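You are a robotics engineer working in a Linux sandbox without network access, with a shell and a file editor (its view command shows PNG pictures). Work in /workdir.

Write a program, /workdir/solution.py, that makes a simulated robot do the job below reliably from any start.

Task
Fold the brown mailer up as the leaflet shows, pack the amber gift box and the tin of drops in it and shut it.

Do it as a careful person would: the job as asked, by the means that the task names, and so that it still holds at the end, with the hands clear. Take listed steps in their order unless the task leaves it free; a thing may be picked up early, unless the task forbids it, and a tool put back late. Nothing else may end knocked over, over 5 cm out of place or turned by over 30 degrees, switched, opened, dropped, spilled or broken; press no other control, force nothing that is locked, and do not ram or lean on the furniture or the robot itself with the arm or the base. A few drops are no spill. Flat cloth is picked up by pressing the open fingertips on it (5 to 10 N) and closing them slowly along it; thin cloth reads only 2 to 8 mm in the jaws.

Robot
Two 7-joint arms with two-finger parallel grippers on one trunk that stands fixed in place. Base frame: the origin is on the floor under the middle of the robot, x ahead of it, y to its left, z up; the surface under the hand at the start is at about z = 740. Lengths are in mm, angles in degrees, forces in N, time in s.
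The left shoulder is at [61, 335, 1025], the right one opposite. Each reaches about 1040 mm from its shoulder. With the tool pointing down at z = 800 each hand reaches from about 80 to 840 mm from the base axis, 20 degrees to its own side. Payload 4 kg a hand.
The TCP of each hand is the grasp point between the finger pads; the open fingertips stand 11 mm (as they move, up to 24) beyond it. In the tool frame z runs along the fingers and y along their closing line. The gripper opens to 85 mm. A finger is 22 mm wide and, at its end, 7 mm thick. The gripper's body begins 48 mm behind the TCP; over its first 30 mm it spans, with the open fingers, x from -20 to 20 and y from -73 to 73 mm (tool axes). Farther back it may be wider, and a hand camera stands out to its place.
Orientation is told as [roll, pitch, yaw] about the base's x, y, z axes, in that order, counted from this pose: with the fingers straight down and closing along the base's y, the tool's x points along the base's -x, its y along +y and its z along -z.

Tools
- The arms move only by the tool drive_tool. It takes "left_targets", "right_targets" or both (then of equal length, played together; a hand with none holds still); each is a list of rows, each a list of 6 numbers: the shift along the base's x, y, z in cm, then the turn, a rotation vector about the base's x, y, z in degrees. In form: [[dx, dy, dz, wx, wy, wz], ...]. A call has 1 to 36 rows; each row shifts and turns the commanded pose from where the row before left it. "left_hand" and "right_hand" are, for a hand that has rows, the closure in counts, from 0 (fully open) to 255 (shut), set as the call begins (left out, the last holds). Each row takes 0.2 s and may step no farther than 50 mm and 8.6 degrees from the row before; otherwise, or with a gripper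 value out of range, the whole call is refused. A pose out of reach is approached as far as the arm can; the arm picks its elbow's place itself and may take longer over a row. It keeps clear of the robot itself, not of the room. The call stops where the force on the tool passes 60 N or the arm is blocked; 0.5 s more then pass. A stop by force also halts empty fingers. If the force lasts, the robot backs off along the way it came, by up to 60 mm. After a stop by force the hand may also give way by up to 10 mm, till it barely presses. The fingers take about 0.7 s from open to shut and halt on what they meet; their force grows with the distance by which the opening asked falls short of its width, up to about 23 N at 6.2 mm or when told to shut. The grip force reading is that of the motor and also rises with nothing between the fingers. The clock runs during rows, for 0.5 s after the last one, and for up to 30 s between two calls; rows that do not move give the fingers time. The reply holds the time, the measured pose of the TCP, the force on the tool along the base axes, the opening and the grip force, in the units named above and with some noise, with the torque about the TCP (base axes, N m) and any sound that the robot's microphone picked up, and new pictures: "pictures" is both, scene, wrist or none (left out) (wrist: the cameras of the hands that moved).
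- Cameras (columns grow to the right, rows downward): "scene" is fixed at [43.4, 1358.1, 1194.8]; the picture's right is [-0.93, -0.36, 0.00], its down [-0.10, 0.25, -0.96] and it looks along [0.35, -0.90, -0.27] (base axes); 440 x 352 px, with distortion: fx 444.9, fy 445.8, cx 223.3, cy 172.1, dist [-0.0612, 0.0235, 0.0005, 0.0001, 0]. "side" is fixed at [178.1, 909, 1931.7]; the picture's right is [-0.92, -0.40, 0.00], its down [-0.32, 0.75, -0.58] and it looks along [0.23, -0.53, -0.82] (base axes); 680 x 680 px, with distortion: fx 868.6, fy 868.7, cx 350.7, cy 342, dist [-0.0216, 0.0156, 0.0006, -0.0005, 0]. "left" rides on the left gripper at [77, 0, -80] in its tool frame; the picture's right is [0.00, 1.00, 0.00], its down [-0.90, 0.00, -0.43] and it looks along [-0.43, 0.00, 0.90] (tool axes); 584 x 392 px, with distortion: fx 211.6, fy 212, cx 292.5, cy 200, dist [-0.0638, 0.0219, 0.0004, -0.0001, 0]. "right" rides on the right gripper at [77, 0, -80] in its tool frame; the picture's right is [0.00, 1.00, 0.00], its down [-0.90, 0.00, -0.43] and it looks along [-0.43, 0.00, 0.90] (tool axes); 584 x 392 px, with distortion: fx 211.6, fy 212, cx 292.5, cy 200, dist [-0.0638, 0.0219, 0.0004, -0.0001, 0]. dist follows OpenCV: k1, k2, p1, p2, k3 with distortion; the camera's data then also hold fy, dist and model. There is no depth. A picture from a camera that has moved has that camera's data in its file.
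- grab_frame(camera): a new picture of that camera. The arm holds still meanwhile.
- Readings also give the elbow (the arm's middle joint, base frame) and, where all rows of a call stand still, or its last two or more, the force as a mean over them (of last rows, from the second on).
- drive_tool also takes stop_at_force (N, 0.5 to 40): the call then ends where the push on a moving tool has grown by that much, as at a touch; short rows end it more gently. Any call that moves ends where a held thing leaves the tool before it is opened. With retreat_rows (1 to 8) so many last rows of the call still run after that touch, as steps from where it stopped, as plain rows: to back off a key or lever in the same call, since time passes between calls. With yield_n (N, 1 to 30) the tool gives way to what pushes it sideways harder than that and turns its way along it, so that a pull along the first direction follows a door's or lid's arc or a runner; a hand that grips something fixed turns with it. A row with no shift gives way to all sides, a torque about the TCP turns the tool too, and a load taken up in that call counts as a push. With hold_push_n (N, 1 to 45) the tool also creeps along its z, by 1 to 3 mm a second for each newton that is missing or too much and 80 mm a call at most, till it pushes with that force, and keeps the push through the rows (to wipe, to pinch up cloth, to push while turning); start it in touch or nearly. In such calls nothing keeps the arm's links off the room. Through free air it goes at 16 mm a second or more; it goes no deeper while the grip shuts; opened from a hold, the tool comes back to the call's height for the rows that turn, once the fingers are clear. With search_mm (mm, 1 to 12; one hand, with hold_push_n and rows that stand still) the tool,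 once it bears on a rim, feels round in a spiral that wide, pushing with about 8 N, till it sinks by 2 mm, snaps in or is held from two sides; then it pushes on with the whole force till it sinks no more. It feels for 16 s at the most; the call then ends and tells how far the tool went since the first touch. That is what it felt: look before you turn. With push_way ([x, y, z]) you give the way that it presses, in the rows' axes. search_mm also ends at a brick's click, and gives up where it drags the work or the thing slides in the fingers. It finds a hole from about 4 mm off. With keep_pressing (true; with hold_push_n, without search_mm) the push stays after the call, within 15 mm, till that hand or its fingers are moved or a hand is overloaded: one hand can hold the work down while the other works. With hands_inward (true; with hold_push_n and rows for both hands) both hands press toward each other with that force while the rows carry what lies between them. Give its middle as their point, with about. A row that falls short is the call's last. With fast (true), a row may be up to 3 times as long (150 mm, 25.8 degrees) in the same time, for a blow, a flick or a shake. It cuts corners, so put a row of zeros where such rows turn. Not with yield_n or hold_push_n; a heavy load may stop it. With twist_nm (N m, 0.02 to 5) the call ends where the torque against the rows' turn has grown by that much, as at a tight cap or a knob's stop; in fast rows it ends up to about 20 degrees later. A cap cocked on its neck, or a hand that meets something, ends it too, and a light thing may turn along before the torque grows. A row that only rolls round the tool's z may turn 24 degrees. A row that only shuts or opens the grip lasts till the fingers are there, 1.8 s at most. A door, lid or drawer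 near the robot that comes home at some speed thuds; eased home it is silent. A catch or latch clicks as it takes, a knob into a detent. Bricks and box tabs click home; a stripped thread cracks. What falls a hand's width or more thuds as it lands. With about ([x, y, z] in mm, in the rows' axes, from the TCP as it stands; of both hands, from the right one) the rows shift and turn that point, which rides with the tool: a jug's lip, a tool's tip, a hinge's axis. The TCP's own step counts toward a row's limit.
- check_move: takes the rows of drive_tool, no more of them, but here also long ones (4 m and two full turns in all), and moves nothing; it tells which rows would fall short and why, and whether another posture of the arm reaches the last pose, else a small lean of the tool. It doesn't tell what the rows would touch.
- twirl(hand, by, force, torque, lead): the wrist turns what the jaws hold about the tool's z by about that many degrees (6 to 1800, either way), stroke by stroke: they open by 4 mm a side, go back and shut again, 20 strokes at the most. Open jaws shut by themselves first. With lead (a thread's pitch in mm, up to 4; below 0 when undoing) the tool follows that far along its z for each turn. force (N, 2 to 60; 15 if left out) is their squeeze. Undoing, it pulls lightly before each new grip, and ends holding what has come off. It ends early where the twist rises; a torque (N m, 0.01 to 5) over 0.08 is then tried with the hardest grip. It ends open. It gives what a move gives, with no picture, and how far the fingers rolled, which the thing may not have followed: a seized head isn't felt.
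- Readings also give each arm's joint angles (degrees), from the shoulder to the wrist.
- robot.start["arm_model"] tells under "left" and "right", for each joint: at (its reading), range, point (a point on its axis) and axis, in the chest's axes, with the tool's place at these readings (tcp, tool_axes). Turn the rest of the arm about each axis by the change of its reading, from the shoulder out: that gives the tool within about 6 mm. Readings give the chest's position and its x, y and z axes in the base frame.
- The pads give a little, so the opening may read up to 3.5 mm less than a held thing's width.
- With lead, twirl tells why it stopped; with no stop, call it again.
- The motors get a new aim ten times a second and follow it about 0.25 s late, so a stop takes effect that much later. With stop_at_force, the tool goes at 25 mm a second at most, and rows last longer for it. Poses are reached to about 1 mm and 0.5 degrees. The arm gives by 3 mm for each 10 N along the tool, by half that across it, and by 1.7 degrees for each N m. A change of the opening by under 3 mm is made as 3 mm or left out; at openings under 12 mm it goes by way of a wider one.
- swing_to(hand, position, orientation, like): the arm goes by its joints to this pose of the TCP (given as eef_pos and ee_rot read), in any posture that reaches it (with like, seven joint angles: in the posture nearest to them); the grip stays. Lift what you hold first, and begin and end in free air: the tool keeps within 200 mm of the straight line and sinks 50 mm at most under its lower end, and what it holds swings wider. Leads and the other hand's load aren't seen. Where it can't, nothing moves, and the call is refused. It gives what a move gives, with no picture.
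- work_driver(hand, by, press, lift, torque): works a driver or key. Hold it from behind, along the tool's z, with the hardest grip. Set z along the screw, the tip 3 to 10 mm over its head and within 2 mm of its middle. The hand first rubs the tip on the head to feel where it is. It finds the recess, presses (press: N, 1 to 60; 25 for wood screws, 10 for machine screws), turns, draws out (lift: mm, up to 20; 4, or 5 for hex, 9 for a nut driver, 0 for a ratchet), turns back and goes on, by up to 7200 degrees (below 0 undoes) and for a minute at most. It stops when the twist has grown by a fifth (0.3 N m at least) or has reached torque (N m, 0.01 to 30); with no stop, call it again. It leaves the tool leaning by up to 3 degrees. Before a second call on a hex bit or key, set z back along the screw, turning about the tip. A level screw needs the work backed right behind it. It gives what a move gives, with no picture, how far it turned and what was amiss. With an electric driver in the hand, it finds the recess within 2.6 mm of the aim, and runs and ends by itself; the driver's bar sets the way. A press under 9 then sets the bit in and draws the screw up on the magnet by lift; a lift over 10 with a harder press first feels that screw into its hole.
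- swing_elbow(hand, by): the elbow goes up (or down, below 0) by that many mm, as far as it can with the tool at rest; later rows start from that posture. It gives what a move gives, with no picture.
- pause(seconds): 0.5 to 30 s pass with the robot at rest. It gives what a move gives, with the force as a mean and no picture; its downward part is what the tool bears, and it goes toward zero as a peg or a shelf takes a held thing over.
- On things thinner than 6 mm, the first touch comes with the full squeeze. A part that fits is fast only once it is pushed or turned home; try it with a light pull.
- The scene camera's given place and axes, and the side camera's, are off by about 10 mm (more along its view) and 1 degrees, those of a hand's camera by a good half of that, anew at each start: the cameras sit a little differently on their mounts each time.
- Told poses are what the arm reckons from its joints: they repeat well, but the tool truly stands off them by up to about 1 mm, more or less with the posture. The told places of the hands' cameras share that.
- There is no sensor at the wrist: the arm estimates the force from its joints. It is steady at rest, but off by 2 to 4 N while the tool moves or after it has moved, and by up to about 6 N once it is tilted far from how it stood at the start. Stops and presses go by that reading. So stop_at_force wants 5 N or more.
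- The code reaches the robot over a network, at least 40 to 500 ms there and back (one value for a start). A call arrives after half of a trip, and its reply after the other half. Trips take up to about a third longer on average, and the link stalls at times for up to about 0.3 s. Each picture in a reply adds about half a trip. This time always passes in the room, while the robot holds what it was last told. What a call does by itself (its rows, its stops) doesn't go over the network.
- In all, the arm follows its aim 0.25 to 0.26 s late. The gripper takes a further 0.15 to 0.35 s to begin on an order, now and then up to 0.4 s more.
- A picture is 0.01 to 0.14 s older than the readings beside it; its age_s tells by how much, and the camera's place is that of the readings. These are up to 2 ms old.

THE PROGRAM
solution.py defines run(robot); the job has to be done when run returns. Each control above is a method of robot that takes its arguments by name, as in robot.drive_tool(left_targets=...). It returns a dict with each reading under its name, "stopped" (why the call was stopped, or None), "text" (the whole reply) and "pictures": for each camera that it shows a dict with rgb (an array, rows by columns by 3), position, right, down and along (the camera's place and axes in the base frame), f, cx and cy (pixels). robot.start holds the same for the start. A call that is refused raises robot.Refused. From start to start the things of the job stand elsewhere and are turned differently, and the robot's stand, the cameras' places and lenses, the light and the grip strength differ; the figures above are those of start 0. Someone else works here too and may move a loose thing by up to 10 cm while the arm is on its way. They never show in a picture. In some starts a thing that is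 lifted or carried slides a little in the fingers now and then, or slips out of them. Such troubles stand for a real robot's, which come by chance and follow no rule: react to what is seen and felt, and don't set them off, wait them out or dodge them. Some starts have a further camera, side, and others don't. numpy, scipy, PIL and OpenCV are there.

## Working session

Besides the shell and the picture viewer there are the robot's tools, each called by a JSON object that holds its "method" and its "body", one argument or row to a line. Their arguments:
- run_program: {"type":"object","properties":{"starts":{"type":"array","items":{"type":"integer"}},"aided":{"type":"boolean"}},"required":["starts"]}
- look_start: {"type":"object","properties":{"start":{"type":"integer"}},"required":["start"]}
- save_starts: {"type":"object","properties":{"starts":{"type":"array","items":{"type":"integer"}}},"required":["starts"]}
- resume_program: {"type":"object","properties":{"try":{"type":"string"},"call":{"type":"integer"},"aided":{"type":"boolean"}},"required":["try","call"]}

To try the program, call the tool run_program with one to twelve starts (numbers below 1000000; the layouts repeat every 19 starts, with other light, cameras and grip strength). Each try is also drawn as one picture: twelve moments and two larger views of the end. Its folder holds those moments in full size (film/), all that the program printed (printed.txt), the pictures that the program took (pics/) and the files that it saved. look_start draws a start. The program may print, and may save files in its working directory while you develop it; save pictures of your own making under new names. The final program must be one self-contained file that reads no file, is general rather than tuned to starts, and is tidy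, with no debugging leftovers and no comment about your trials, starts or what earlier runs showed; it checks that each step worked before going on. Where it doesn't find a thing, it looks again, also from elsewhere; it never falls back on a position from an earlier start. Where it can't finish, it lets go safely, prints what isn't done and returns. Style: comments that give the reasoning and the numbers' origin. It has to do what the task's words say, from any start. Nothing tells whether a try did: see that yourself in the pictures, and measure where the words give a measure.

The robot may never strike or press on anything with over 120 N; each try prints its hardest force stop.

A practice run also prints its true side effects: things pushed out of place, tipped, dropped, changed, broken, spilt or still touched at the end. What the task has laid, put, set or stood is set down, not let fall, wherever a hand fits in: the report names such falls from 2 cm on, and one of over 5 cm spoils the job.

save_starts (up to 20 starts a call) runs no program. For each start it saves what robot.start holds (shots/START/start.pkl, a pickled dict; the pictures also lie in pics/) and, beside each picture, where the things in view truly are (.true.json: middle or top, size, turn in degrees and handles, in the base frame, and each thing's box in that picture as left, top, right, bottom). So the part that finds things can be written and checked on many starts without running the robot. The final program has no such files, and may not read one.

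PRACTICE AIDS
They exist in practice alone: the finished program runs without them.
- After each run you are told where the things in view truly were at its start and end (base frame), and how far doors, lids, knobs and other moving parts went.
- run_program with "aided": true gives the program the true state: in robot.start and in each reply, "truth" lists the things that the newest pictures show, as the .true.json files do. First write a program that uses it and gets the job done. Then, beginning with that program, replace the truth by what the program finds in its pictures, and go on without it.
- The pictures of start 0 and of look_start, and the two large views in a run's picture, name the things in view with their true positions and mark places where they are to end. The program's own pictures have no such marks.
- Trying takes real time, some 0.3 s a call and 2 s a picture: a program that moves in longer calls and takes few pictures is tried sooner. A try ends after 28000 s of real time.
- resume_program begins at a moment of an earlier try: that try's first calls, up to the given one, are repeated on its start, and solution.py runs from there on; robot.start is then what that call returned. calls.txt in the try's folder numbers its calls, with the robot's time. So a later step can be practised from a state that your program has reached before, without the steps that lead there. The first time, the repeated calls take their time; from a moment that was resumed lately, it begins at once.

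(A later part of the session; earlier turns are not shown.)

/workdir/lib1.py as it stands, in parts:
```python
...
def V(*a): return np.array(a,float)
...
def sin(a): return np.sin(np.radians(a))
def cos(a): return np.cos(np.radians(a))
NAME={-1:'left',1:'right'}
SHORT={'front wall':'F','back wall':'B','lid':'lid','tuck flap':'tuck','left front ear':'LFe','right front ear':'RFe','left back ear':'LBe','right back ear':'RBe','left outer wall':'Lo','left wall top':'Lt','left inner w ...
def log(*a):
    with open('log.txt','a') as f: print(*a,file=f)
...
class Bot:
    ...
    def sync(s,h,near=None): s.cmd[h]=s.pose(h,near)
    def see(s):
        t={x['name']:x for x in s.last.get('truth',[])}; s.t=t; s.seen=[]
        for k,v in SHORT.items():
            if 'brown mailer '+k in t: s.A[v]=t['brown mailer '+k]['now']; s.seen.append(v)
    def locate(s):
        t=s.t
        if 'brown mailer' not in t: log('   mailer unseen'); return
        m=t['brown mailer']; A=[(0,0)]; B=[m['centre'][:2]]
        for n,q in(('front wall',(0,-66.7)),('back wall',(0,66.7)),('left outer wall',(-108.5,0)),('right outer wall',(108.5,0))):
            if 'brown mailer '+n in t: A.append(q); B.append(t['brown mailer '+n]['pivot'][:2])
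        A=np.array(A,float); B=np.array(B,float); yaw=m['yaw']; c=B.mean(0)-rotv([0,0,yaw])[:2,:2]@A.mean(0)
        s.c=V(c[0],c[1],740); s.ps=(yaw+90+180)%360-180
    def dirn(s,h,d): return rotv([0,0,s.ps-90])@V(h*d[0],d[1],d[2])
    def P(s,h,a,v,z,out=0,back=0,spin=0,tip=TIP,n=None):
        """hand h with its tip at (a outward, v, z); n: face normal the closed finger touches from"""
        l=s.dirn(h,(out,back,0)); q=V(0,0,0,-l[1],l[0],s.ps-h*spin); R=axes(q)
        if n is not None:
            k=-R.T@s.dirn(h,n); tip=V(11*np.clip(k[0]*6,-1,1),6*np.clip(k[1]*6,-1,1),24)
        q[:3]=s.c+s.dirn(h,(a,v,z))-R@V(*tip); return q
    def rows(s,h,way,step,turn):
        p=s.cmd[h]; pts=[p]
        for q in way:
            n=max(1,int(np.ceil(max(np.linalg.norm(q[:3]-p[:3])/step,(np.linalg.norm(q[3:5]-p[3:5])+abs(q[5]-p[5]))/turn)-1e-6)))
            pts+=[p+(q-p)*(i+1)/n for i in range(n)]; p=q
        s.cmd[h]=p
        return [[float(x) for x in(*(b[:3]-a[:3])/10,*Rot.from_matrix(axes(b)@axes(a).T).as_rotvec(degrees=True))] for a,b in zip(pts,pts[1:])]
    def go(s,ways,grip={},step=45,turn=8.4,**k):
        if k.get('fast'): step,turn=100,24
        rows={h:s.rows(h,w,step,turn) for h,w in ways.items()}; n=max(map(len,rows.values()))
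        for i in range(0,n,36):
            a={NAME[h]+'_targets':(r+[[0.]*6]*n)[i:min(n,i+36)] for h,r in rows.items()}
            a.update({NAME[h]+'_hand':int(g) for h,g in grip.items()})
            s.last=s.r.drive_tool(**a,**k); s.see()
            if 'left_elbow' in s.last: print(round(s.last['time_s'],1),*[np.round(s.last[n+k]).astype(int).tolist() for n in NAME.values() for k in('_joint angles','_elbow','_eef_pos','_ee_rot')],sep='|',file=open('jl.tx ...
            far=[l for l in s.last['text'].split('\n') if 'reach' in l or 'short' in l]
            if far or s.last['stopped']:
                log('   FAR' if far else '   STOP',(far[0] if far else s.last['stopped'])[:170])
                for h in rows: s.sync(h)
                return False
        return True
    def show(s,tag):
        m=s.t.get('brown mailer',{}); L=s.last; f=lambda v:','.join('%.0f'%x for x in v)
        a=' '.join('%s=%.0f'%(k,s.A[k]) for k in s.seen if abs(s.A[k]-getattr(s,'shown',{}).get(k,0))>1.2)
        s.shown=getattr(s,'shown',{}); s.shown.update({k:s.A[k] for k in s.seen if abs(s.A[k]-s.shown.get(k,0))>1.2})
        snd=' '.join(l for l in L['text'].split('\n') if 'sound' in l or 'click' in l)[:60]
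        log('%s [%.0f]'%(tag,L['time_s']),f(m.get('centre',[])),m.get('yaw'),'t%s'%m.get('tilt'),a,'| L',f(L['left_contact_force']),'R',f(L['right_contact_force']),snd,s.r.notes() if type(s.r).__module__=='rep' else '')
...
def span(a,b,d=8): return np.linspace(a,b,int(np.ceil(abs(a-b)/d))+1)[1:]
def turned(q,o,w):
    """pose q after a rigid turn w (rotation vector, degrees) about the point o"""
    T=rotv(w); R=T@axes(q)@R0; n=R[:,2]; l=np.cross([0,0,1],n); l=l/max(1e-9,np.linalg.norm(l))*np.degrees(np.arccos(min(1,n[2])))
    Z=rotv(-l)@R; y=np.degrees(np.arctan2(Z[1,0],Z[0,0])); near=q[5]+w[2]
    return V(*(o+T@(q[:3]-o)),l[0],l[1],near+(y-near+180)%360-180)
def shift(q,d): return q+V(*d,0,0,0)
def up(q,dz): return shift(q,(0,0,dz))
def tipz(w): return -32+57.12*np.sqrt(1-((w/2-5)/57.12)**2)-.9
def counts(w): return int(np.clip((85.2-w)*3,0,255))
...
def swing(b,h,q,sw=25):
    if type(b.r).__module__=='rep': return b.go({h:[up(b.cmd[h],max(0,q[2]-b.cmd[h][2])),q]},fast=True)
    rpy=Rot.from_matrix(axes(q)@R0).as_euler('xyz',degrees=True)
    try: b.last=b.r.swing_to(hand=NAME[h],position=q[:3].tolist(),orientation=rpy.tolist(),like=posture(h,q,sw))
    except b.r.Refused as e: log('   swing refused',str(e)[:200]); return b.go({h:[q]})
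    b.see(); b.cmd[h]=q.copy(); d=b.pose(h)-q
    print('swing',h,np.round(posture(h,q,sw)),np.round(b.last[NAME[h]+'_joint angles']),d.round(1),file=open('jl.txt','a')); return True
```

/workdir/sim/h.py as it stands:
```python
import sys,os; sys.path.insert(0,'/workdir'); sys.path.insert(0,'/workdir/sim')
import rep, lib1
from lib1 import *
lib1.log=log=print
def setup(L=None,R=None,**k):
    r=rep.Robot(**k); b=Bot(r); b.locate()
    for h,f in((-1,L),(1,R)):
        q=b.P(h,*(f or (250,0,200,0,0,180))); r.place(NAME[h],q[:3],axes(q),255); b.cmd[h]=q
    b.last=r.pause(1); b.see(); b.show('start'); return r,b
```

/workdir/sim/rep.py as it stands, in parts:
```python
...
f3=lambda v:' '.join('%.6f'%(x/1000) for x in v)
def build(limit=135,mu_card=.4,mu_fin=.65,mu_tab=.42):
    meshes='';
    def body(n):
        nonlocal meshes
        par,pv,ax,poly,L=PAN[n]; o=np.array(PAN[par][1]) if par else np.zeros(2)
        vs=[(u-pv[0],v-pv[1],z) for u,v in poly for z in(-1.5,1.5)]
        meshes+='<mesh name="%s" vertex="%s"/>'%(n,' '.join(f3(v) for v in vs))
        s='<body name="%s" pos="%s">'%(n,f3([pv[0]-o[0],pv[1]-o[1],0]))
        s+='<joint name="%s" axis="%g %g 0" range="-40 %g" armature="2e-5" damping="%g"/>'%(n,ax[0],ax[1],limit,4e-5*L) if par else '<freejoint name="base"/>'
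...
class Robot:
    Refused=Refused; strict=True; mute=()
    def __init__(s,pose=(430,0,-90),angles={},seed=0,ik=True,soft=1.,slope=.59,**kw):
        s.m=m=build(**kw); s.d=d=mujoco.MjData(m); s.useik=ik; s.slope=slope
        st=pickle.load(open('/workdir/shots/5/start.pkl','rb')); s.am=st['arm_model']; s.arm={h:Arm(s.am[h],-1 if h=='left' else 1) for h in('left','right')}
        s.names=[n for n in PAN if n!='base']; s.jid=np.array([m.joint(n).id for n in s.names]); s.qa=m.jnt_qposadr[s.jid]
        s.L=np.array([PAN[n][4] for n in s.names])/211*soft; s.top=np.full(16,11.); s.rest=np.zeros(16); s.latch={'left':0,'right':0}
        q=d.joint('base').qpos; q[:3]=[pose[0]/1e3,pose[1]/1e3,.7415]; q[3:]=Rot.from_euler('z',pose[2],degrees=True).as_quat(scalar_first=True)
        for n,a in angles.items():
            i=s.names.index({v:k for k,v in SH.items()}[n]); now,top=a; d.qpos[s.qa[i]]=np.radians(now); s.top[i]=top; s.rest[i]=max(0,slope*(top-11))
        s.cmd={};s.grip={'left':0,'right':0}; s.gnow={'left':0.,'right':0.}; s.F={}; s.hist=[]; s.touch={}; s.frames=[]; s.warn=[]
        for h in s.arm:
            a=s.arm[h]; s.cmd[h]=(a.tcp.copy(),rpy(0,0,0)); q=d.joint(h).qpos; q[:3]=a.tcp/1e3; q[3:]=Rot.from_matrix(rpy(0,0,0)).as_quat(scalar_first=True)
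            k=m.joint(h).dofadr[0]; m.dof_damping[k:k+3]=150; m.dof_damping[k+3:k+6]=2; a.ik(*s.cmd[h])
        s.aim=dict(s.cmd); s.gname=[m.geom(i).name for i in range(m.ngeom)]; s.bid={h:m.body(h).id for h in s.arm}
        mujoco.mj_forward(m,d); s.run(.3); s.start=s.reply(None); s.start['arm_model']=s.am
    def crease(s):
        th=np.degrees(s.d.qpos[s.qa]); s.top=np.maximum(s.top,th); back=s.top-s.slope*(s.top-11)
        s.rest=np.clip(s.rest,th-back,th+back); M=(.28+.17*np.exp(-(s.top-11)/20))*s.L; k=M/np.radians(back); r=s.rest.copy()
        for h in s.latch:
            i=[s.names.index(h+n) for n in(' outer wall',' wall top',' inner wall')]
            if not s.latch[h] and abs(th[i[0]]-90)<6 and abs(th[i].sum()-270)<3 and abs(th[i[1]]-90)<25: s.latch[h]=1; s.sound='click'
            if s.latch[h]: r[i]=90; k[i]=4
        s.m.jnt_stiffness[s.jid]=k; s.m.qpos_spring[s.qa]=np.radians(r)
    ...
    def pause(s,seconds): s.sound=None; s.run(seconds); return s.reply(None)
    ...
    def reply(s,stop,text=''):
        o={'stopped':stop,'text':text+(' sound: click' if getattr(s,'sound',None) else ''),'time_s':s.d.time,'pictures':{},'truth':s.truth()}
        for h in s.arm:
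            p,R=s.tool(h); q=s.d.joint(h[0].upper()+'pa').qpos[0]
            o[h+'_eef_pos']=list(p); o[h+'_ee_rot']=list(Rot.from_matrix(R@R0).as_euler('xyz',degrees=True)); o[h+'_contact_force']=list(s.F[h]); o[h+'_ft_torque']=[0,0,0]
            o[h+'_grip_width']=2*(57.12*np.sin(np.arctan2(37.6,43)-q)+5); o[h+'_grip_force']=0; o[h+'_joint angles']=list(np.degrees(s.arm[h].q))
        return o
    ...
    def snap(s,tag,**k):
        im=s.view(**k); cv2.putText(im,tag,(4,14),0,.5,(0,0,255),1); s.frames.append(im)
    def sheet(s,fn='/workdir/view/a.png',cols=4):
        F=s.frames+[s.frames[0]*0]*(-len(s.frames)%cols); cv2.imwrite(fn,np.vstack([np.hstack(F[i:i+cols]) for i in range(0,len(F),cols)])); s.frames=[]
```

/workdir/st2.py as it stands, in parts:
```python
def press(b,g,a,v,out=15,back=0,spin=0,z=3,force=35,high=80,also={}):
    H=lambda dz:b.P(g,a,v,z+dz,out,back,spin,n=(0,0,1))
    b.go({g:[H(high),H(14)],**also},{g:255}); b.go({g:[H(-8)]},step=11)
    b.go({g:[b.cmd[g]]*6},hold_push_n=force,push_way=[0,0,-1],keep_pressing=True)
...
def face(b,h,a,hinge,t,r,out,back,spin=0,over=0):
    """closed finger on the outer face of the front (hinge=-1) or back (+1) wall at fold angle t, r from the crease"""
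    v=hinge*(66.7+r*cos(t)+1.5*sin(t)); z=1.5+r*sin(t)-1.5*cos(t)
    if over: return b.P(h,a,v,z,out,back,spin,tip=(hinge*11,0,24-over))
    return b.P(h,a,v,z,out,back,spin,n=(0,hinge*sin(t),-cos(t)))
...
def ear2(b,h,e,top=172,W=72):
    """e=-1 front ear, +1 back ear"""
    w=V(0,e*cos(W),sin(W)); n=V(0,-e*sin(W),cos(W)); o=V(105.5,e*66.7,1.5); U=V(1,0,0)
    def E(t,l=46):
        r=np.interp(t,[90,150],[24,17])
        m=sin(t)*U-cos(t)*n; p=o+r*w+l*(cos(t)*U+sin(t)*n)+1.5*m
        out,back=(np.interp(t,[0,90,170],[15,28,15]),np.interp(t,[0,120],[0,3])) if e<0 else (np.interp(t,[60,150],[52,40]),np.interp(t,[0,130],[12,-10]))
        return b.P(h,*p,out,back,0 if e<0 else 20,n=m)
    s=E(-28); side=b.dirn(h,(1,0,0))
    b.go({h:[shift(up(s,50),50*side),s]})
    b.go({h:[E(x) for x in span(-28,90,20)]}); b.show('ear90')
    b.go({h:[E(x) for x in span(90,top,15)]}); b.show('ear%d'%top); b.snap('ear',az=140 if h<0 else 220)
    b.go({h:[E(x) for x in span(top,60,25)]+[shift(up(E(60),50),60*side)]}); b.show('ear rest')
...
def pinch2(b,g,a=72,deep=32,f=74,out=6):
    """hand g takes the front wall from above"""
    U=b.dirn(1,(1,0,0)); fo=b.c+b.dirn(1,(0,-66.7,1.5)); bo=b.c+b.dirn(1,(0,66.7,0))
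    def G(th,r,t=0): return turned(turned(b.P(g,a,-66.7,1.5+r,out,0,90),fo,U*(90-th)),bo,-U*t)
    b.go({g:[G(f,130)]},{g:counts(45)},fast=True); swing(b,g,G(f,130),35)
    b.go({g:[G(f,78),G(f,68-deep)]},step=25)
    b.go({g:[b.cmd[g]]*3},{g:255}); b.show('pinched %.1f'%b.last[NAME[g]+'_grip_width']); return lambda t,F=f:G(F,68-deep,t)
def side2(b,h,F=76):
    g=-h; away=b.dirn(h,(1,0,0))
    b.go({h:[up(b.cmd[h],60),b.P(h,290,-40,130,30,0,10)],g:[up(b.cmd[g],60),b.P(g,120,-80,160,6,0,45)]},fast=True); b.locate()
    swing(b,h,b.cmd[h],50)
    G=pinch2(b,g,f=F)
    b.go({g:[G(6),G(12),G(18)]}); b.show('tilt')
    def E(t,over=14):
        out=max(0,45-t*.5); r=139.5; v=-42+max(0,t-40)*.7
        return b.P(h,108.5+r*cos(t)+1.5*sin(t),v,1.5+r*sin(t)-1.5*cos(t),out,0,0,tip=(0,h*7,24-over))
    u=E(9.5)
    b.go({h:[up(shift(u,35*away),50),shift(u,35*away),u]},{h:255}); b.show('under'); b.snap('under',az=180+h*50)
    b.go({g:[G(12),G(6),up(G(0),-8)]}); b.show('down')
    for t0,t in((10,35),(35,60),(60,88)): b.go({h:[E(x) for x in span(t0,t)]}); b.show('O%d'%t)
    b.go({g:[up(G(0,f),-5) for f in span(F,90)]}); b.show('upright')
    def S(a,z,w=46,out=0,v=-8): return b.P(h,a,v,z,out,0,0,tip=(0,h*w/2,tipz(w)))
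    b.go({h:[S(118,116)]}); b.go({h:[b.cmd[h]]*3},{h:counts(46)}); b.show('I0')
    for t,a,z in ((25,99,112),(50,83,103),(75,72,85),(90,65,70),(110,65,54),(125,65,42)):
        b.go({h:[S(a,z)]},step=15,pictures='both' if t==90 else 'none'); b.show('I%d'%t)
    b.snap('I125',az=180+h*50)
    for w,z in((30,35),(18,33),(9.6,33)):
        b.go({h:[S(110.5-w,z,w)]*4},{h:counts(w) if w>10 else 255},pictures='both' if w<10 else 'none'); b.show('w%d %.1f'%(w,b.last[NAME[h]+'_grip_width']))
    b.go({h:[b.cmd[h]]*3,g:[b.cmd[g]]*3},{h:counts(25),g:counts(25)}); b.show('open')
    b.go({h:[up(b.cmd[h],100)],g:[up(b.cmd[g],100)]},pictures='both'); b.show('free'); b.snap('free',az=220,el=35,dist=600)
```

```bash
cd /workdir && ./lg; grep swing runs/021*/jl.txt | tr -s ' '
```

```text
== /workdir/runs/021_start5
seesaw [77] 497,-1,764 -88.0 t19 B=64 lid=6 LBe=-6 RBe=-6 | L -1,-2,0 R -0,2,-1  
under [78] 497,-1,764 -88.0 t19  | L -2,-2,0 R 1,0,-1  
rest [81] 495,-1,754 -88.0 t10  | L -2,-1,-0 R -1,2,-1  
held [85] 498,1,741 -88.0 t0 F=22 LBe=-8 RBe=-8 | L -5,-0,0 R -6,-8,34  
F90 [88] 500,2,741 -88.0 t0 F=89 | L -5,-3,0 R -3,-4,34  
F135 [89] 500,2,741 -88.0 t0 F=130 | L -2,-1,4 R -3,-4,34  
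F146 [90] 500,2,741 -88.0 t0 F=138 LFe=-6 RFe=-6 | L -6,-1,8 R -3,-4,34  
F156 [92] 500,2,741 -88.0 t0 F=145 LFe=-20 RFe=-20 | L -9,3,13 R -2,-4,34  
F95 [94] 500,2,741 -88.0 t0 F=97 LFe=-8 RFe=-8 | L -2,-1,0 R -3,-4,34  
F rest [96] 500,2,741 -88.0 t0 F=76 | L -1,-0,-0 R -3,-4,34  
pause [103] 500,2,741 -88.0 t0  | L -2,-1,0 R 1,1,-1  
B100 [116] 499,3,741 -87.0 t0 B=93 lid=8 | L 6,-1,2 R -7,-6,25  
B rest [121] 499,3,741 -87.0 t0 B=83 | L 0,-1,1 R -1,0,-2  
ear90 [134] 499,3,741 -87.0 t0 LBe=85 | L 0,-0,1 R -9,-7,29  
ear172 [136] 499,3,741 -87.0 t0 B=74 LBe=171 | L -2,0,1 R -9,-6,29  
ear rest [138] 499,3,741 -87.0 t0 LBe=87 | L -1,-1,-0 R -9,-7,29  
ear90 [143] 499,3,741 -87.0 t0 F=79 LFe=89 | L 0,-0,2 R -9,-7,29  
ear172 [145] 499,3,741 -87.0 t0 F=70 LFe=170 | L 1,-0,0 R -9,-6,29  
ear rest [148] 499,3,741 -87.0 t0 LFe=87 | L -1,0,0 R -9,-6,29  
ear90 [164] 499,3,741 -87.0 t0 B=78 RBe=87 | L -6,4,31 R 1,1,-2  
ear172 [166] 500,3,741 -87.0 t0 B=71 RBe=172 | L -6,4,30 R 0,1,-2  
ear rest [169] 500,3,741 -87.0 t0 RBe=88 | L -6,4,30 R 2,0,-3  
ear90 [174] 500,3,741 -87.0 t0 F=80 RFe=90 | L -6,4,30 R 1,1,-2  
ear172 [176] 500,3,741 -87.0 t0 F=69 RFe=171 | L -6,4,30 R -0,-1,-0  
ear rest [179] 500,3,741 -87.0 t0 RFe=87 | L -6,4,30 R 1,-1,-2  
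B96 [193] 500,3,741 -87.0 t0 B=92 | L 0,-1,2 R -4,-5,24  
B rest [197] 500,3,741 -87.0 t0 B=84 | L 0,-1,1 R -1,-1,-2  
pinched 2.8 [209] 499,3,741 -87.0 t0 F=76 B=82 | L 0,-1,1 R -1,1,-1  
tilt [210] 504,3,762 -87.0 t18 B=75 | L -0,-1,1 R -1,-1,-2  
under [212] 504,2,762 -87.0 t18  | L -1,0,1 R 0,-0,-1  
down [214] 503,2,742 -87.0 t0 B=73 Lo=8 Lt=5 Li=4 | L -1,-1,0 R -1,-3,17  
O35 [215] 503,2,742 -87.0 t0 Lo=28 Lt=10 Li=9 | L -1,2,1 R -0,-2,16  
O60 [216] 503,2,742 -87.0 t0 Lo=53 | L -0,0,1 R -0,-1,15  
O88 [218] 503,2,742 -87.0 t0 Lo=83 Lt=8 Li=7 | L 0,1,2 R -0,-1,16  
upright [219] 500,1,742 -87.0 t0 F=90 LFe=89 | L 1,1,1 R -3,-4,10  
I0 [222] 500,1,742 -87.0 t0 LBe=88 Lo=87 Lt=6 Li=5 | L 1,-0,0 R -3,-3,10  
I25 [223] 501,1,742 -87.0 t0 LBe=91 Lo=90 Lt=12 Li=10 | L -0,2,0 R -2,-3,10  
I50 [224] 501,1,742 -87.0 t0 LBe=93 Lt=29 Li=14 | L 2,2,3 R -2,-3,10  
I75 [225] 501,1,741 -87.0 t0 LBe=98 Lt=51 Li=20 | L 2,1,4 R -2,-3,10  
I90 [226] 501,1,741 -87.0 t0 LBe=96 Lt=43 Li=50 | L 0,0,5 R -2,-3,10  
I110 [227] 501,1,741 -87.0 t0 LBe=90 Lo=89 Lt=28 Li=84 | L -1,-0,9 R -2,-3,10  
I125 [229] 501,1,741 -87.0 t0 Lt=22 Li=96 | L 0,-2,14 R -2,-3,9  
w30 57.2 [231] 501,5,741 -87.0 t0 Li=100 | L 1,-9,13 R -1,2,7  
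w18 56.0 [232] 501,8,741 -87.0 t0 B=75 Li=102 | L 1,-13,12 R 0,6,5  
w9 54.8 [234] 500,9,741 -87.0 t0 Li=103 | L -0,-15,13 R 0,7,5  
open [236] 500,8,741 -87.0 t0 F=80 B=76 Lt=24 Li=106 | L 0,2,4 R -0,-1,-2  
   STOP stopped in row 3 (left hand): the held thing left the tool; the commanded pose is now the measured one
free [238] 501,-3,741 -88.0 t0 F=76 lid=7 LFe=88 LBe=87 Lo=50 Li=61 | L -1,-1,1 R -2,0,-2  
real 890.7942590713501 sim 237.7
swing -1 [ 26. 42. -67. 133. 89. 69. 25.] [ 28. 42. -64. 133. 90. 68. 25.] [-0.4 -0.1 -0.3 0.1 -0.1 0.1]
swing -1 [-52. 49. -71. 97. 20. 57. 150.] [-51. 51. -70. 95. 21. 58. 150.] [ 0.3 0.1 -0.3 -0.1 -0.1 0.2]
swing -1 [-50. 48. -66. 106. 18. 47. 161.] [-49. 50. -66. 104. 20. 48. 161.] [ 0.2 -0. 0.3 0. -0.1 -0. ]
swing 1 [ -8. 36. -42. 98. 13. 48. 147.] [ -9. 38. -43. 96. 15. 48. 147.] [ 0.6 0.1 -0.3 0.1 0.3 0.2]
swing 1 [-45. 50. -63. 99. 16. 52. 167.] [-45. 52. -63. 97. 18. 53. 166.] [ 0.3 0.2 -0.1 0. -0. 0. ]
swing -1 [ -9. 35. -44. 101. 15. 45. 140.] [-10. 37. -44. 100. 17. 45. 140.] [ 0.6 -0. -0.6 0.1 -0.1 -0. ]
swing -1 [-52. 49. -72. 98. 20. 57. 149.] [-52. 51. -71. 96. 21. 57. 149.] [-0.4 0. 0.5 0.1 -0.1 0.1]
swing -1 [-63. 49. -74. 113. 22. 48. 150.] [-62. 51. -73. 111. 25. 49. 150.] [ 1. -0.1 -0.5 0.2 -0. -0. ]
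swing 1 [ -7. 34. -68. 119. 57. 47. -0.] [ -7. 35. -66. 118. 58. 46. 1.] [ 0.2 -0.7 -0.2 -0.2 -0. 0.3]
```

```bash
cd /workdir && sed -n '48,56p' runs/021_start5/calls.txt; cat > main2.py <<'E'
def run(robot):
    t0=time.time(); b=Bot(robot); h,g=-1,1
    for k in SHORT.values(): b.A.setdefault(k,0)
    try:
        b.locate()
        def E(t): return face(b,h,42,-1,t,54,20,np.interp(t,[32,80],[-33,-15]))
        press(b,g,-8,15,25,3); b.go({h:[up(E(55),30),E(55)]})
        for top,T in((156,0),(156,6),(156,20),(166,10)):
            b.go({h:[E(x) for x in span(55,top,12)]}); b.show('F%d'%top)
            if T: b.last=robot.pause(seconds=T); b.see(); b.show('held %d'%T)
            b.go({h:[E(x) for x in span(top,55,12)]}); b.show('rest')
    except Exception as e:
        import traceback; log(traceback.format_exc()[-600:])
    log('real',time.time()-t0,'sim',b.last['time_s'])
E
./mk st1.py st2.py < main2.py; grep -n pause runs/021_start5/calls.txt
```

```text
48 89.4 s drive_tool
49 90.5 s drive_tool
50 91.5 s drive_tool
51 94.4 s drive_tool
52 96.0 s drive_tool
53 97.0 s drive_tool
54 102.6 s pause
55 105.4 s drive_tool
56 108.3 s swing_to
54:54 102.6 s pause
```

{"method": "resume_program", "body": {
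  "try": "021_start5",
  "call": 53,
  "aided": true
}}

```text
start 5: the program ran to its end; ended at 160 s after 15 calls; force stops 0; side effects: gift mailer is still touched; picture: runs/022_start5/film.png
truly, at the start (base frame, mm): brown mailer middle [431.0, -50.0, 741.0], turned -89.0 degrees; amber gift box middle [655.0, 203.0, 751.0], turned -127.0 degrees; brown mailer inside top [435.0, -50.0, 743.0], turned -89.0 degrees; tin of drops middle [607.0, -255.0, 750.0], turned -81.0 degrees; brown mailer left inner wall middle [427.0, 167.0, 741.0], turned to 0.0 degrees (shut 90.0, open 0.0); brown mailer right back ear middle [533.0, -183.0, 741.0], turned to 0.0 degrees (shut 90.0, open 0.0); brown mailer right inner wall middle [435.0, -266.0, 741.0], turned to 0.0 degrees (shut 90.0, open 0.0); brown mailer left wall top middle [427.0, 130.0, 741.0], turned to 0.0 degrees (shut 90.0, open 0.0); brown mailer left back ear middle [527.0, 87.0, 741.0], turned to 0.0 degrees (shut 90.0, open 0.0); brown mailer right wall top middle [434.0, -230.0, 741.0], turned to 0.0 degrees (shut 90.0, open 0.0); brown mailer left outer wall middle [428.0, 93.0, 741.0], turned to 0.0 degrees (shut 90.0, open 0.0); brown mailer right lid wing middle [634.0, -168.0, 741.0], turned to 0.0 degrees (shut 90.0, open 0.0); brown mailer right outer wall middle [434.0, -192.0, 741.0], turned to 0.0 degrees (shut 90.0, open 0.0); brown mailer left lid wing middle [629.0, 77.0, 741.0], turned to 0.0 degrees (shut 90.0, open 0.0); brown mailer left front ear middle [329.0, 83.0, 741.0], turned to -0.0 degrees (shut 90.0, open 0.0); brown mailer right front ear middle [334.0, -187.0, 741.0], turned to -0.0 degrees (shut 90.0, open 0.0)
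truly, at the end (base frame, mm): brown mailer middle [506.0, 3.0, 741.0], turned -89.0 degrees; amber gift box middle [660.0, 156.0, 751.0], turned -128.0 degrees; brown mailer inside top [510.0, 3.0, 743.0], turned -89.0 degrees; brown mailer back wall middle [586.0, 5.0, 773.0], turned to 65.1 degrees (shut 90.0, open 0.0); brown mailer front wall middle [442.0, 2.0, 775.0], turned to 95.2 degrees (shut 90.0, open 0.0); brown mailer left front ear middle [420.0, 129.0, 776.0], turned to -40.5 degrees (shut 90.0, open 0.0); brown mailer left outer wall middle [502.0, 146.0, 742.0], turned to 0.4 degrees (shut 90.0, open 0.0); brown mailer lid middle [621.0, 6.0, 865.0], turned to 6.4 degrees (shut 90.0, open 0.0); brown mailer right outer wall middle [509.0, -139.0, 742.0], turned to 0.3 degrees (shut 90.0, open 0.0); brown mailer left back ear middle [587.0, 140.0, 769.0], turned to -8.3 degrees (shut 90.0, open 0.0); brown mailer right back ear middle [593.0, -129.0, 769.0], turned to -8.3 degrees (shut 90.0, open 0.0); brown mailer right front ear middle [426.0, -126.0, 776.0], turned to -40.5 degrees (shut 90.0, open 0.0); brown mailer left wall top middle [501.0, 183.0, 742.0], turned to -0.1 degrees (shut 90.0, open 0.0); brown mailer right wall top middle [510.0, -177.0, 742.0], turned to -0.1 degrees (shut 90.0, open 0.0); brown mailer left lid wing middle [618.0, 129.0, 866.0], turned to 1.2 degrees (shut 90.0, open 0.0); brown mailer right lid wing middle [625.0, -117.0, 866.0], turned to -0.0 degrees (shut 90.0, open 0.0)
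truly, parts that move: brown mailer left inner wall turns from 90 (shut) to 0 (open) degrees: 0 at the start, 0 to 0.1 on the way, 0.1 at the end; brown mailer right back ear turns from 90 (shut) to 0 (open) degrees: 0 at the start, -11.5 to 0 on the way, -8.3 at the end; brown mailer right inner wall turns from 90 (shut) to 0 (open) degrees: 0 at the start, 0 to 0.1 on the way, 0.1 at the end; brown mailer left wall top turns from 90 (shut) to 0 (open) degrees: 0 at the start, -0.1 to 0 on the way, -0.1 at the end; brown mailer left back ear turns from 90 (shut) to 0 (open) degrees: 0 at the start, -11.5 to 0 on the way, -8.3 at the end; brown mailer right wall top turns from 90 (shut) to 0 (open) degrees: 0 at the start, -0.1 to 0 on the way, -0.1 at the end; brown mailer left outer wall turns from 90 (shut) to 0 (open) degrees: 0 at the start, 0 to 0.7 on the way, 0.4 at the end; brown mailer right lid wing turns from 90 (shut) to 0 (open) degrees: 0 at the start, 0 to 0 on the way, -0 at the end
```

```bash
cd /workdir && ./lg
```

```text
== /workdir/runs/022_start5
F156 [105] 500,2,741 -88.0 t0 F=146 B=65 lid=6 LFe=-23 RFe=-23 LBe=-8 RBe=-8 | L -9,2,14 R -8,-10,34  
rest [107] 500,2,741 -88.0 t0 F=79 LFe=-9 RFe=-9 | L -2,-2,0 R -8,-10,34  
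F156 [110] 501,2,741 -88.0 t0 F=146 LFe=-24 RFe=-24 | L -9,2,13 R -8,-9,33  
held 6 [116] 501,2,741 -88.0 t0 F=149 LFe=-35 RFe=-35 | L -6,0,10 R -8,-10,34  
rest [119] 501,2,741 -88.0 t0 F=88 LFe=-16 RFe=-16 | L -2,-1,-0 R -8,-9,34  
F156 [121] 501,2,741 -88.0 t0 F=147 LFe=-28 RFe=-28 | L -7,-0,11 R -8,-9,33  
held 20 [142] 501,3,741 -88.0 t0 F=150 LFe=-40 RFe=-40 | L -6,0,9 R -8,-8,35  
rest [144] 501,3,741 -88.0 t0 F=90 LFe=-20 RFe=-20 | L -1,-1,-0 R -8,-8,35  
F166 [147] 505,3,741 -89.0 t0 F=154 LFe=-49 RFe=-49 | L -17,2,15 R -5,-7,33  
held 10 [157] 506,3,741 -89.0 t0 F=159 LFe=-72 RFe=-72 | L -10,-1,7 R -5,-7,33  
rest [160] 506,3,741 -89.0 t0 F=95 LFe=-40 RFe=-40 | L -1,-1,-0 R -5,-7,34  
real 278.699515581131 sim 159.9
```

```bash
cd /workdir && python3 - <<'E'
s=open('sim/rep.py').read()
old=s[s.index("        th=np.degrees(s.d.qpos[s.qa]); s.top"):s.index("        for h in s.latch:\n            i=")]
new="""        th=np.degrees(s.d.qpos[s.qa]); top=np.maximum(s.top,th); s.cr*=np.exp(-(top-s.top)/40); s.top=top
        s.cr+=(1-s.cr)*.004/3*((th>top-10)&(top>12)); back=top-(s.slope+.105*s.cr)*(top-11)+9*np.minimum(1,(top-11)/60)
        s.rest=np.clip(s.rest,th-back,th+back); M=(.25+.17*np.exp(-(s.top-11)/20))*s.L; k=M/np.radians(back); r=s.rest.copy()
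"""
s=s.replace(old,new).replace("slope=.59","slope=.54").replace("limit=135","limit=178")
s=s.replace("        for n,a in angles.items():","        s.cr=np.zeros(16); m.dof_frictionloss[m.jnt_dofadr[s.jid]]=.03*s.L; m.dof_solimp[m.jnt_dofadr[s.jid]]=[.9999,.9999,.001,.5,2]; m.dof_solref[m.jnt_dofadr[s.jid]]=[.003,1]\n        for n,a in angles.items():")
s=s.replace("s.rest[i]=max(0,slope*(top-11))","s.cr[i]=top>100 and n in('F','B'); s.rest[i]=max(0,(slope+.105*s.cr[i])*(top-11)-9)")
open('sim/rep.py','w').write(s)
s=open('lib1.py').read()
s=s.replace("""        rows={h:s.rows(h,w,step,turn) for h,w in ways.items()}; n=""","""        rows={h:s.rows(h,w,step,turn) for h,w in ways.items()}; n=""")
s=s.replace("""                for h in rows: s.sync(h)
                return False""","""                for h in rows: s.sync(h)
                if 'left the tool' in (s.last['stopped'] or ''): return s.go({h:w[-1:] for h,w in ways.items()},grip,step,turn,**k)
                return False""")
s+='''def wait(b,t): b.last=b.r.pause(seconds=t); b.see()
'''
open('lib1.py','w').write(s)
E
cat > st3.py <<'E'
def home(b):
    todo=[-1,1]
    for k in range(4):
        if not todo: break
        h=todo.pop(0)
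        try: b.last=b.r.swing_to(hand=NAME[h],position=[480,-h*210,980],orientation=[0,0,-h*20],like=[-5,30,-34,85,17,71,128]); b.sync(h,-h*20); b.see()
        except b.r.Refused as e: log('refused',str(e)[:200]); todo.append(h)
    b.show('home')
def press(b,g,a,v,out=15,back=0,spin=0,z=3,force=35,high=80,also={}):
    H=lambda dz:b.P(g,a,v,z+dz,out,back,spin,n=(0,0,1))
    b.go({g:[H(high),H(14)],**also},{g:255}); b.go({g:[H(-8)]},step=11)
    b.go({g:[b.cmd[g]]*6},hold_push_n=force,push_way=[0,0,-1],keep_pressing=True)
def lift(b,g,dz=80):
    b.go({g:[up(b.cmd[g],dz)]}); b.sync(g)
def face(b,h,a,hinge,t,r,out,back,spin=0,over=0):
    """closed finger on the outer face of the front (hinge=-1) or back (+1) wall at fold angle t, r from the crease"""
    v=hinge*(66.7+r*cos(t)+1.5*sin(t)); z=1.5+r*sin(t)-1.5*cos(t)
    if over: return b.P(h,a,v,z,out,back,spin,tip=(hinge*11,0,24-over))
    return b.P(h,a,v,z,out,back,spin,n=(0,hinge*sin(t),-cos(t)))
def drag(b,target):
    for k in range(3):
        b.locate(); d=target-b.c[:2]
        if np.linalg.norm(d)<15 and abs(b.ps)<4: break
        D=lambda z:{h:[b.P(h,212,0,z,0,0,40)] for h in NAME}
        b.go(D(60),{-1:255,1:255},fast=True); b.go(D(12)); b.go(D(-2),step=8)
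        c,ps=b.c.copy(),b.ps; w={h:[] for h in NAME}; n=int(max(np.linalg.norm(d),abs(ps)*3.7)/20)+1
        over=1+10/max(np.linalg.norm(d),abs(ps)*3.7)
        for i in range(1,n+1):
            b.c=c+V(*d,0)*i/n*over; b.ps=ps*(1-i/n*over)
            for h in NAME: w[h]+=D(-2)[h]
        b.go(w); b.go(D(40)); b.show('drag')
def raise_lid(b):
    h=-1
    def E(th,d,dz=-1):
        r=180-d*.95
        return b.P(h,132-d*.32,66.7+r*cos(th),r*sin(th)+dz,0,0,19,tip=(11,0,24))
    press(b,1,-10,0,12,force=30,also={h:[E(0,-7,60),E(0,-7,20)]})
    for k in range(4):
        b.go({h:[E(0,-7)]},step=15); b.go({h:[E(0,6)]})
        b.go({h:[E(4,6),E(10,7),E(18,8),E(26,8),E(34,8),E(42,8)]}); b.show('lift')
        b.go({h:[E(34,7),E(26,6),E(20,4),E(16,0),E(14,-10),E(0,-7,30)]}); b.show('rel')
        if b.A.get('B',0)+.6*b.A.get('lid',0)>3.5: return True
def lidpush(b,th,a=66,r=215):
    cs,sn=cos(th),sin(th); o=1.5+11*sn+(30*cs if cs>0 else -5.4*cs)
    return b.P(-1,a,66.7+r*cs+o*sn,max(6,1.5+r*sn-o*cs),50-max(0,th-90)*.6,0,0)
def back_wall(b):
    h,g=-1,1
    b.go({h:[b.P(h,125,285,50,50,0,0),lidpush(b,0,110)]}); b.go({h:[lidpush(b,0)]},step=15)
    b.go({h:[lidpush(b,t) for t in span(0,80)]}); b.show('B80')
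    b.go({h:[lidpush(b,t) for t in span(80,20,13)]}); lift(b,g,50); b.locate()
    press(b,g,205,0,14,high=45)
    b.go({h:[lidpush(b,t) for t in span(20,143)]})
    E=lambda t,r:face(b,h,40,1,t,r,10,12)
    b.go({h:[E(138,190),E(133,100),E(130,55),E(140,55),E(150,55),E(160,55)]}); b.show('B160')
    wait(b,7); b.show('B held')
    b.go({h:[E(145,55),E(130,55),E(133,100),E(138,190),lidpush(b,135)]+[lidpush(b,x) for x in span(135,76,12)]+[lidpush(b,74,190),b.P(h,260,60,150,15,0,20)]}); lift(b,g,60); b.show('B rest')
def front_wall(b,top=156):
    h,g=-1,1; b.locate()
    def K(t): return b.P(g,20,66.7+175*cos(t)-1.5*sin(t),1.5+175*sin(t)+1.5*cos(t),15,min(-10,75-t-15),0,tip=(-11,0,24))
    def E(t):
        back=np.interp(t,[32,80],[-33,-15]); out=np.interp(t,[32,80],[8,20]); a=np.interp(t,[32,90],[28,42])
        return face(b,h,a,-1,t,68.6,out,back,over=np.interp(t,[32,60,100],[22,19,14])) if t<=100 else face(b,h,a,-1,t,54,out,back)
    u=E(32); fw=b.dirn(h,(0,-1,0)); pre=shift(u,30*fw)
    b.go({g:[b.P(g,230,-20,200,10,0,0),K(110)],h:[up(b.cmd[h],100),b.P(h,100,-90,150,0,-10,0)]},fast=True)
    swing(b,h,up(pre,90),40)
    b.go({g:[K(t) for t in span(110,52)]}); b.show('seesaw'); b.snap('seesaw',az=110)
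    b.go({h:[pre,u]})
    b.go({g:[K(t) for t in span(52,96)]})
    press(b,g,-8,15,25,0); b.show('held'); b.snap('held',az=110); b.locate()
    b.go({h:[E(x) for x in span(32,top)]}); b.show('F%d'%top); wait(b,6); b.show('F held')
    b.go({h:[E(x) for x in span(top,72,14)]+[up(shift(E(72),15*fw),70)]}); lift(b,g); b.show('F rest')
def ear(b,h,e,top=172):
    """e=-1 front ear, +1 back ear"""
    W=82 if e<0 else 76
    w=V(0,e*cos(W),sin(W)); n=V(0,-e*sin(W),cos(W)); o=V(105.5,e*66.7,1.5); U=V(1,0,0)
    def E(t,l=46):
        r=np.interp(t,[90,150],[24,17])
        m=sin(t)*U-cos(t)*n; p=o+r*w+l*(cos(t)*U+sin(t)*n)+1.5*m
        out,back=(np.interp(t,[0,90,170],[15,28,15]),np.interp(t,[0,120],[0,3])) if e<0 else (np.interp(t,[60,150],[52,40]),np.interp(t,[0,130],[12,-10]))
        return b.P(h,*p,out,back,0 if e<0 else 20,n=m)
    s=shift(E(0),b.dirn(h,(0,e*40,0))); side=b.dirn(h,(1,0,0))
    b.go({h:[shift(up(s,50),60*side),s]})
    b.go({h:[E(x) for x in span(-20,top,18)]}); b.show('ear%d'%top); b.snap('ear',az=140 if h<0 else 220)
    b.go({h:[E(x) for x in span(top,60,28)]+[shift(up(E(60),50),60*side)]}); b.show('ear rest')
def ears(b,h):
    g=-h
    b.go({h:[up(b.cmd[h],60),b.P(h,240,0,130,30,0,0)],g:[up(b.cmd[g],60),b.P(g,100,-10,130,15,0,0)]},fast=True); b.locate()
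    swing(b,h,b.cmd[h],45); swing(b,g,b.cmd[g],25)
    press(b,g,35,-5,15,0,force=30)
    for e in(1,-1): ear(b,h,e)
    lift(b,g)
def pinch_front(b,g,a=72,deep=32,f=82,out=6):
    """hand g takes the front wall from above"""
    U=b.dirn(1,(1,0,0)); fo=b.c+b.dirn(1,(0,-66.7,1.5)); bo=b.c+b.dirn(1,(0,66.7,0))
    def G(th,r,t=0): return turned(turned(b.P(g,a,-66.7,1.5+r,out,0,90),fo,U*(90-th)),bo,-U*t)
    b.go({g:[G(f,130)]},{g:counts(45)},fast=True); swing(b,g,G(f,130),35)
    b.go({g:[G(f,78),G(f,68-deep)]},step=25)
    b.go({g:[b.cmd[g]]*3},{g:255}); b.show('pinched %.1f'%b.last[NAME[g]+'_grip_width']); return lambda t,F=f:G(F,68-deep,t)
def side(b,h,first):
    g=-h; away=b.dirn(h,(1,0,0)); F=82 if first else 86
    b.go({h:[up(b.cmd[h],60),b.P(h,290,-40,130,30,0,10)],g:[up(b.cmd[g],60),b.P(g,120,-80,160,6,0,45)]},{h:255},fast=True); b.locate()
    swing(b,h,b.cmd[h],50)
    G=pinch_front(b,g,f=F)
    def E(t,over=14):
        out=max(0,45-t*.5); r=139.5; v=-42+max(0,t-40)*.7
        return b.P(h,108.5+r*cos(t)+1.5*sin(t),v,1.5+r*sin(t)-1.5*cos(t),out,0,0,tip=(0,h*7,24-over))
    u=E(9.5)
    b.go({g:[G(6),G(12),G(18)],h:[up(shift(u,35*away),50)]})
    b.go({h:[shift(u,35*away),u]}); b.show('under'); b.snap('under',az=180+h*50)
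    b.go({g:[G(12),G(6),up(G(0),-8)]}); b.show('down')
    b.go({h:[E(x) for x in span(10,88)]}); b.show('O88')
    b.go({g:[up(G(0,f),-6) for f in span(F,89)]}); b.show('upright')
    if first:
        L=lambda t,a=92:face(b,h,a,1,t,160,45,10,10); via=b.P(h,270,40,170,35,0,10)
        b.go({h:[E(x) for x in span(88,36,13)]+[via,L(60,200),L(60)]+[L(x) for x in span(60,97)]}); b.show('B97')
        b.go({h:[L(x) for x in span(97,74,12)]+[L(74,200),via,shift(E(36),10*away)]+[E(x) for x in span(36,88)]}); b.show('O88')
    def S(a,z,w=46,out=0,v=-8): return b.P(h,a,v,z,out,0,0,tip=(0,h*w/2,tipz(w)))
    b.go({h:[S(118,116)]}); b.go({h:[b.cmd[h]]*3},{h:counts(46)}); b.show('I0')
    for t,a,z in ((25,99,112),(50,83,103),(75,72,85),(90,65,70),(110,65,54),(125,65,42)):
        b.go({h:[S(a,z)]},step=15); b.show('I%d'%t)
    b.snap('I125',az=180+h*50)
    for w,z in((30,35),(18,33),(9.6,33)):
        b.go({h:[S(110.5-w,z,w)]*4},{h:counts(w) if w>10 else 255},pictures='both' if w<10 else 'none'); b.show('w%d %.1f'%(w,b.last[NAME[h]+'_grip_width']))
    b.go({h:[b.cmd[h]]*3,g:[b.cmd[g]]*3},{h:counts(30),g:counts(25)}); b.show('open')
    b.go({h:[up(b.cmd[h],100)],g:[up(b.cmd[g],100)]},pictures='both'); b.sync(h); b.sync(g); b.show('free'); b.snap('free',az=220,el=35,dist=600)
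E
cat > sim/t1.py <<'E'
from h import *
exec(open('/workdir/st3.py').read())
r,b=setup((212,0,60,0,0,40),(212,0,60,0,0,40),pose=(450,0,-90),angles={'B':(6,28)})
press(b,1,-10,0,12,force=30,also={-1:[b.P(-1,134,254,30,0,0,19)]})
back_wall(b); front_wall(b); ears(b,-1); ears(b,1); side(b,-1,1); side(b,1,0); r.sheet()
E
(cd sim; time python3 t1.py | sed 's/[A-Za-z]*~[A-Za-z]*:[0-9]* //g' | cut -c1-170)
```

```text
start [1] 450,0,742 -90.0 t0  | L -0,0,-0 R 0,0,-0  
B80 [14] 447,-2,741 -93.3 t0  | L -0,-0,0 R -1,-2,30  L:!! IK l sw70(0) j4=47 j5=23 j6=61 j7=173 x15
B160 [30] 448,-2,742 -93.3 t0  | L -0,0,0 R -0,-0,35   !! IK l sw70(0) j4=49 j5=23 j6=61 j7=170 x16
B held [37] 448,-2,742 -93.3 t0  | L 0,-0,-0 R 0,-0,35  
B rest [43] 448,-2,742 -93.3 t0  | L -0,0,-0 R 0,0,0   !! IK l sw70(2) j4=79 j5=20 j6=62 j7=160 x5
seesaw [48] 448,-2,742 -93.3 t0  | L 0,0,-0 R 0,-0,0   !! NEAR 17mm L:side/R:vision x2
held [57] 448,-1,741 -93.3 t0  | L 0,-0,-0 R -0,-2,35   !! IK l sw20(0) j4=143 j5=113 j6=54 j7=-6 x1
F156 [60] 448,-1,741 -93.3 t0  | L 0,0,-0 R -0,-1,35   !! NEAR 0mm L:couplerm/R:cam x1
F held [66] 448,-1,741 -93.3 t0  | L 0,0,-0 R -0,-0,34  
F rest [69] 448,-1,741 -93.3 t0  | L 0,-0,0 R 0,0,0  
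ear172 [83] 448,-1,741 -93.3 t0  | L 0,-0,0 R -0,-0,30  
ear rest [85] 448,-1,741 -93.3 t0  | L -0,-0,0 R -0,-0,30  
ear172 [90] 448,-1,741 -93.3 t0  | L -0,-0,0 R -0,-0,30  
ear rest [91] 448,-1,741 -93.3 t0  | L 0,0,-0 R -0,-0,30  
ear172 [106] 448,-1,741 -93.3 t0  | L 0,0,30 R 0,-0,0   !! IK r sw70(1) j4=126 j5=-100 j6=26 j7=-66 x7
ear rest [107] 448,-1,741 -93.3 t0  | L 0,0,30 R -0,0,0   !! IK r sw70(1) j4=118 j5=-62 j6=24 j7=-108 x5
ear172 [112] 448,-1,741 -93.3 t0  | L -0,0,30 R -0,0,0  
ear rest [114] 448,-1,741 -93.3 t0  | L -0,0,30 R -0,-0,-0  
pinched -1.6 [122] 448,-1,741 -93.3 t0  | L -0,0,0 R -0,-0,0  
under [124] 448,-2,741 -93.2 t0  | L -0,-0,0 R 0,0,-0  L:padp~Li:2
down [125] 448,-2,741 -93.2 t0  | L -0,-0,0 R -0,-0,-0  
O88 [128] 448,-2,741 -93.2 t0  | L 0,-0,0 R 0,-0,-0  
upright [128] 448,-2,741 -93.2 t0  | L 0,-0,0 R 0,-0,0  
B97 [133] 448,-2,741 -93.2 t0  | L -0,0,0 R 0,-0,-0  
O88 [137] 448,-2,741 -93.2 t0  | L 0,-0,0 R 0,-0,-0  
I0 [139] 448,-2,741 -93.2 t0  | L 0,0,0 R 0,-0,-0  
I25 [140] 448,-2,741 -93.2 t0  | L -0,-0,-0 R -0,0,-0  
I50 [141] 448,-2,741 -93.2 t0  | L -0,-0,-0 R -0,0,-0  
I75 [142] 448,-2,741 -93.2 t0  | L -0,-0,-0 R -0,0,-0  
I90 [142] 448,-2,741 -93.2 t0  | L -0,-0,-0 R -0,0,-0  
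I110 [143] 448,-2,741 -93.2 t0  | L -0,0,-0 R -0,-0,-0  
I125 [144] 448,-2,741 -93.2 t0  | L -0,0,-0 R 0,0,-0  
w30 30.2 [145] 448,-2,741 -93.2 t0  | L 0,0,-0 R -0,-0,-0  
w18 18.2 [147] 448,-2,741 -93.2 t0  | L 0,0,-0 R 0,-0,-0  
w9 -1.6 [148] 448,-2,741 -93.2 t0  | L 0,0,0 R 0,0,-0  
open [149] 448,-2,741 -93.2 t0  | L 0,0,0 R 0,-0,0  
free [150] 448,-2,741 -93.2 t0  | L 0,-0,0 R 0,0,0  
pinched -1.6 [157] 448,-2,741 -93.2 t0  | L 0,0,0 R -0,-0,-0  
under [160] 448,-1,741 -93.3 t0  | L 0,-0,-0 R 0,0,0   !! IK r sw60(2) j4=125 j5=-39 j6=35 j7=-158 x3
down [161] 448,-1,741 -93.3 t0  | L -0,0,-0 R 0,0,0  
O88 [163] 448,-1,741 -93.3 t0  | L 0,-0,0 R 0,0,0  
upright [164] 448,-1,741 -93.3 t0  | L 0,-0,0 R 0,0,0  
I0 [166] 448,-1,741 -93.3 t0  | L 0,0,-0 R -0,-0,0  
I25 [167] 448,-1,741 -93.3 t0  | L 0,-0,-0 R 0,0,-0  
I50 [167] 448,-1,741 -93.3 t0  | L -0,0,-0 R 0,0,-0  
I75 [168] 448,-1,741 -93.3 t0  | L 0,0,-0 R 0,0,-0  
I90 [169] 448,-1,741 -93.3 t0  | L 0,-0,-0 R 0,0,-0  
I110 [170] 448,-1,741 -93.3 t0  | L 0,-0,-0 R -0,0,-0  
I125 [171] 448,-1,741 -93.3 t0  | L -0,-0,-0 R -0,0,-0  
w30 30.2 [172] 448,-1,741 -93.3 t0  | L 0,-0,-0 R -0,-0,-0  
w18 18.2 [173] 448,-1,741 -93.3 t0  | L -0,-0,-0 R -0,-0,-0  
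w9 -1.6 [175] 448,-1,741 -93.3 t0  | L -0,0,-0 R -0,-0,0  
open [176] 448,-1,741 -93.3 t0  | L -0,0,0 R 0,0,0  
free [177] 448,-1,741 -93.3 t0  | L 0,-0,0 R 0,-0,0  
real	0m25.450s
user	0m25.253s
sys	0m0.101s
```

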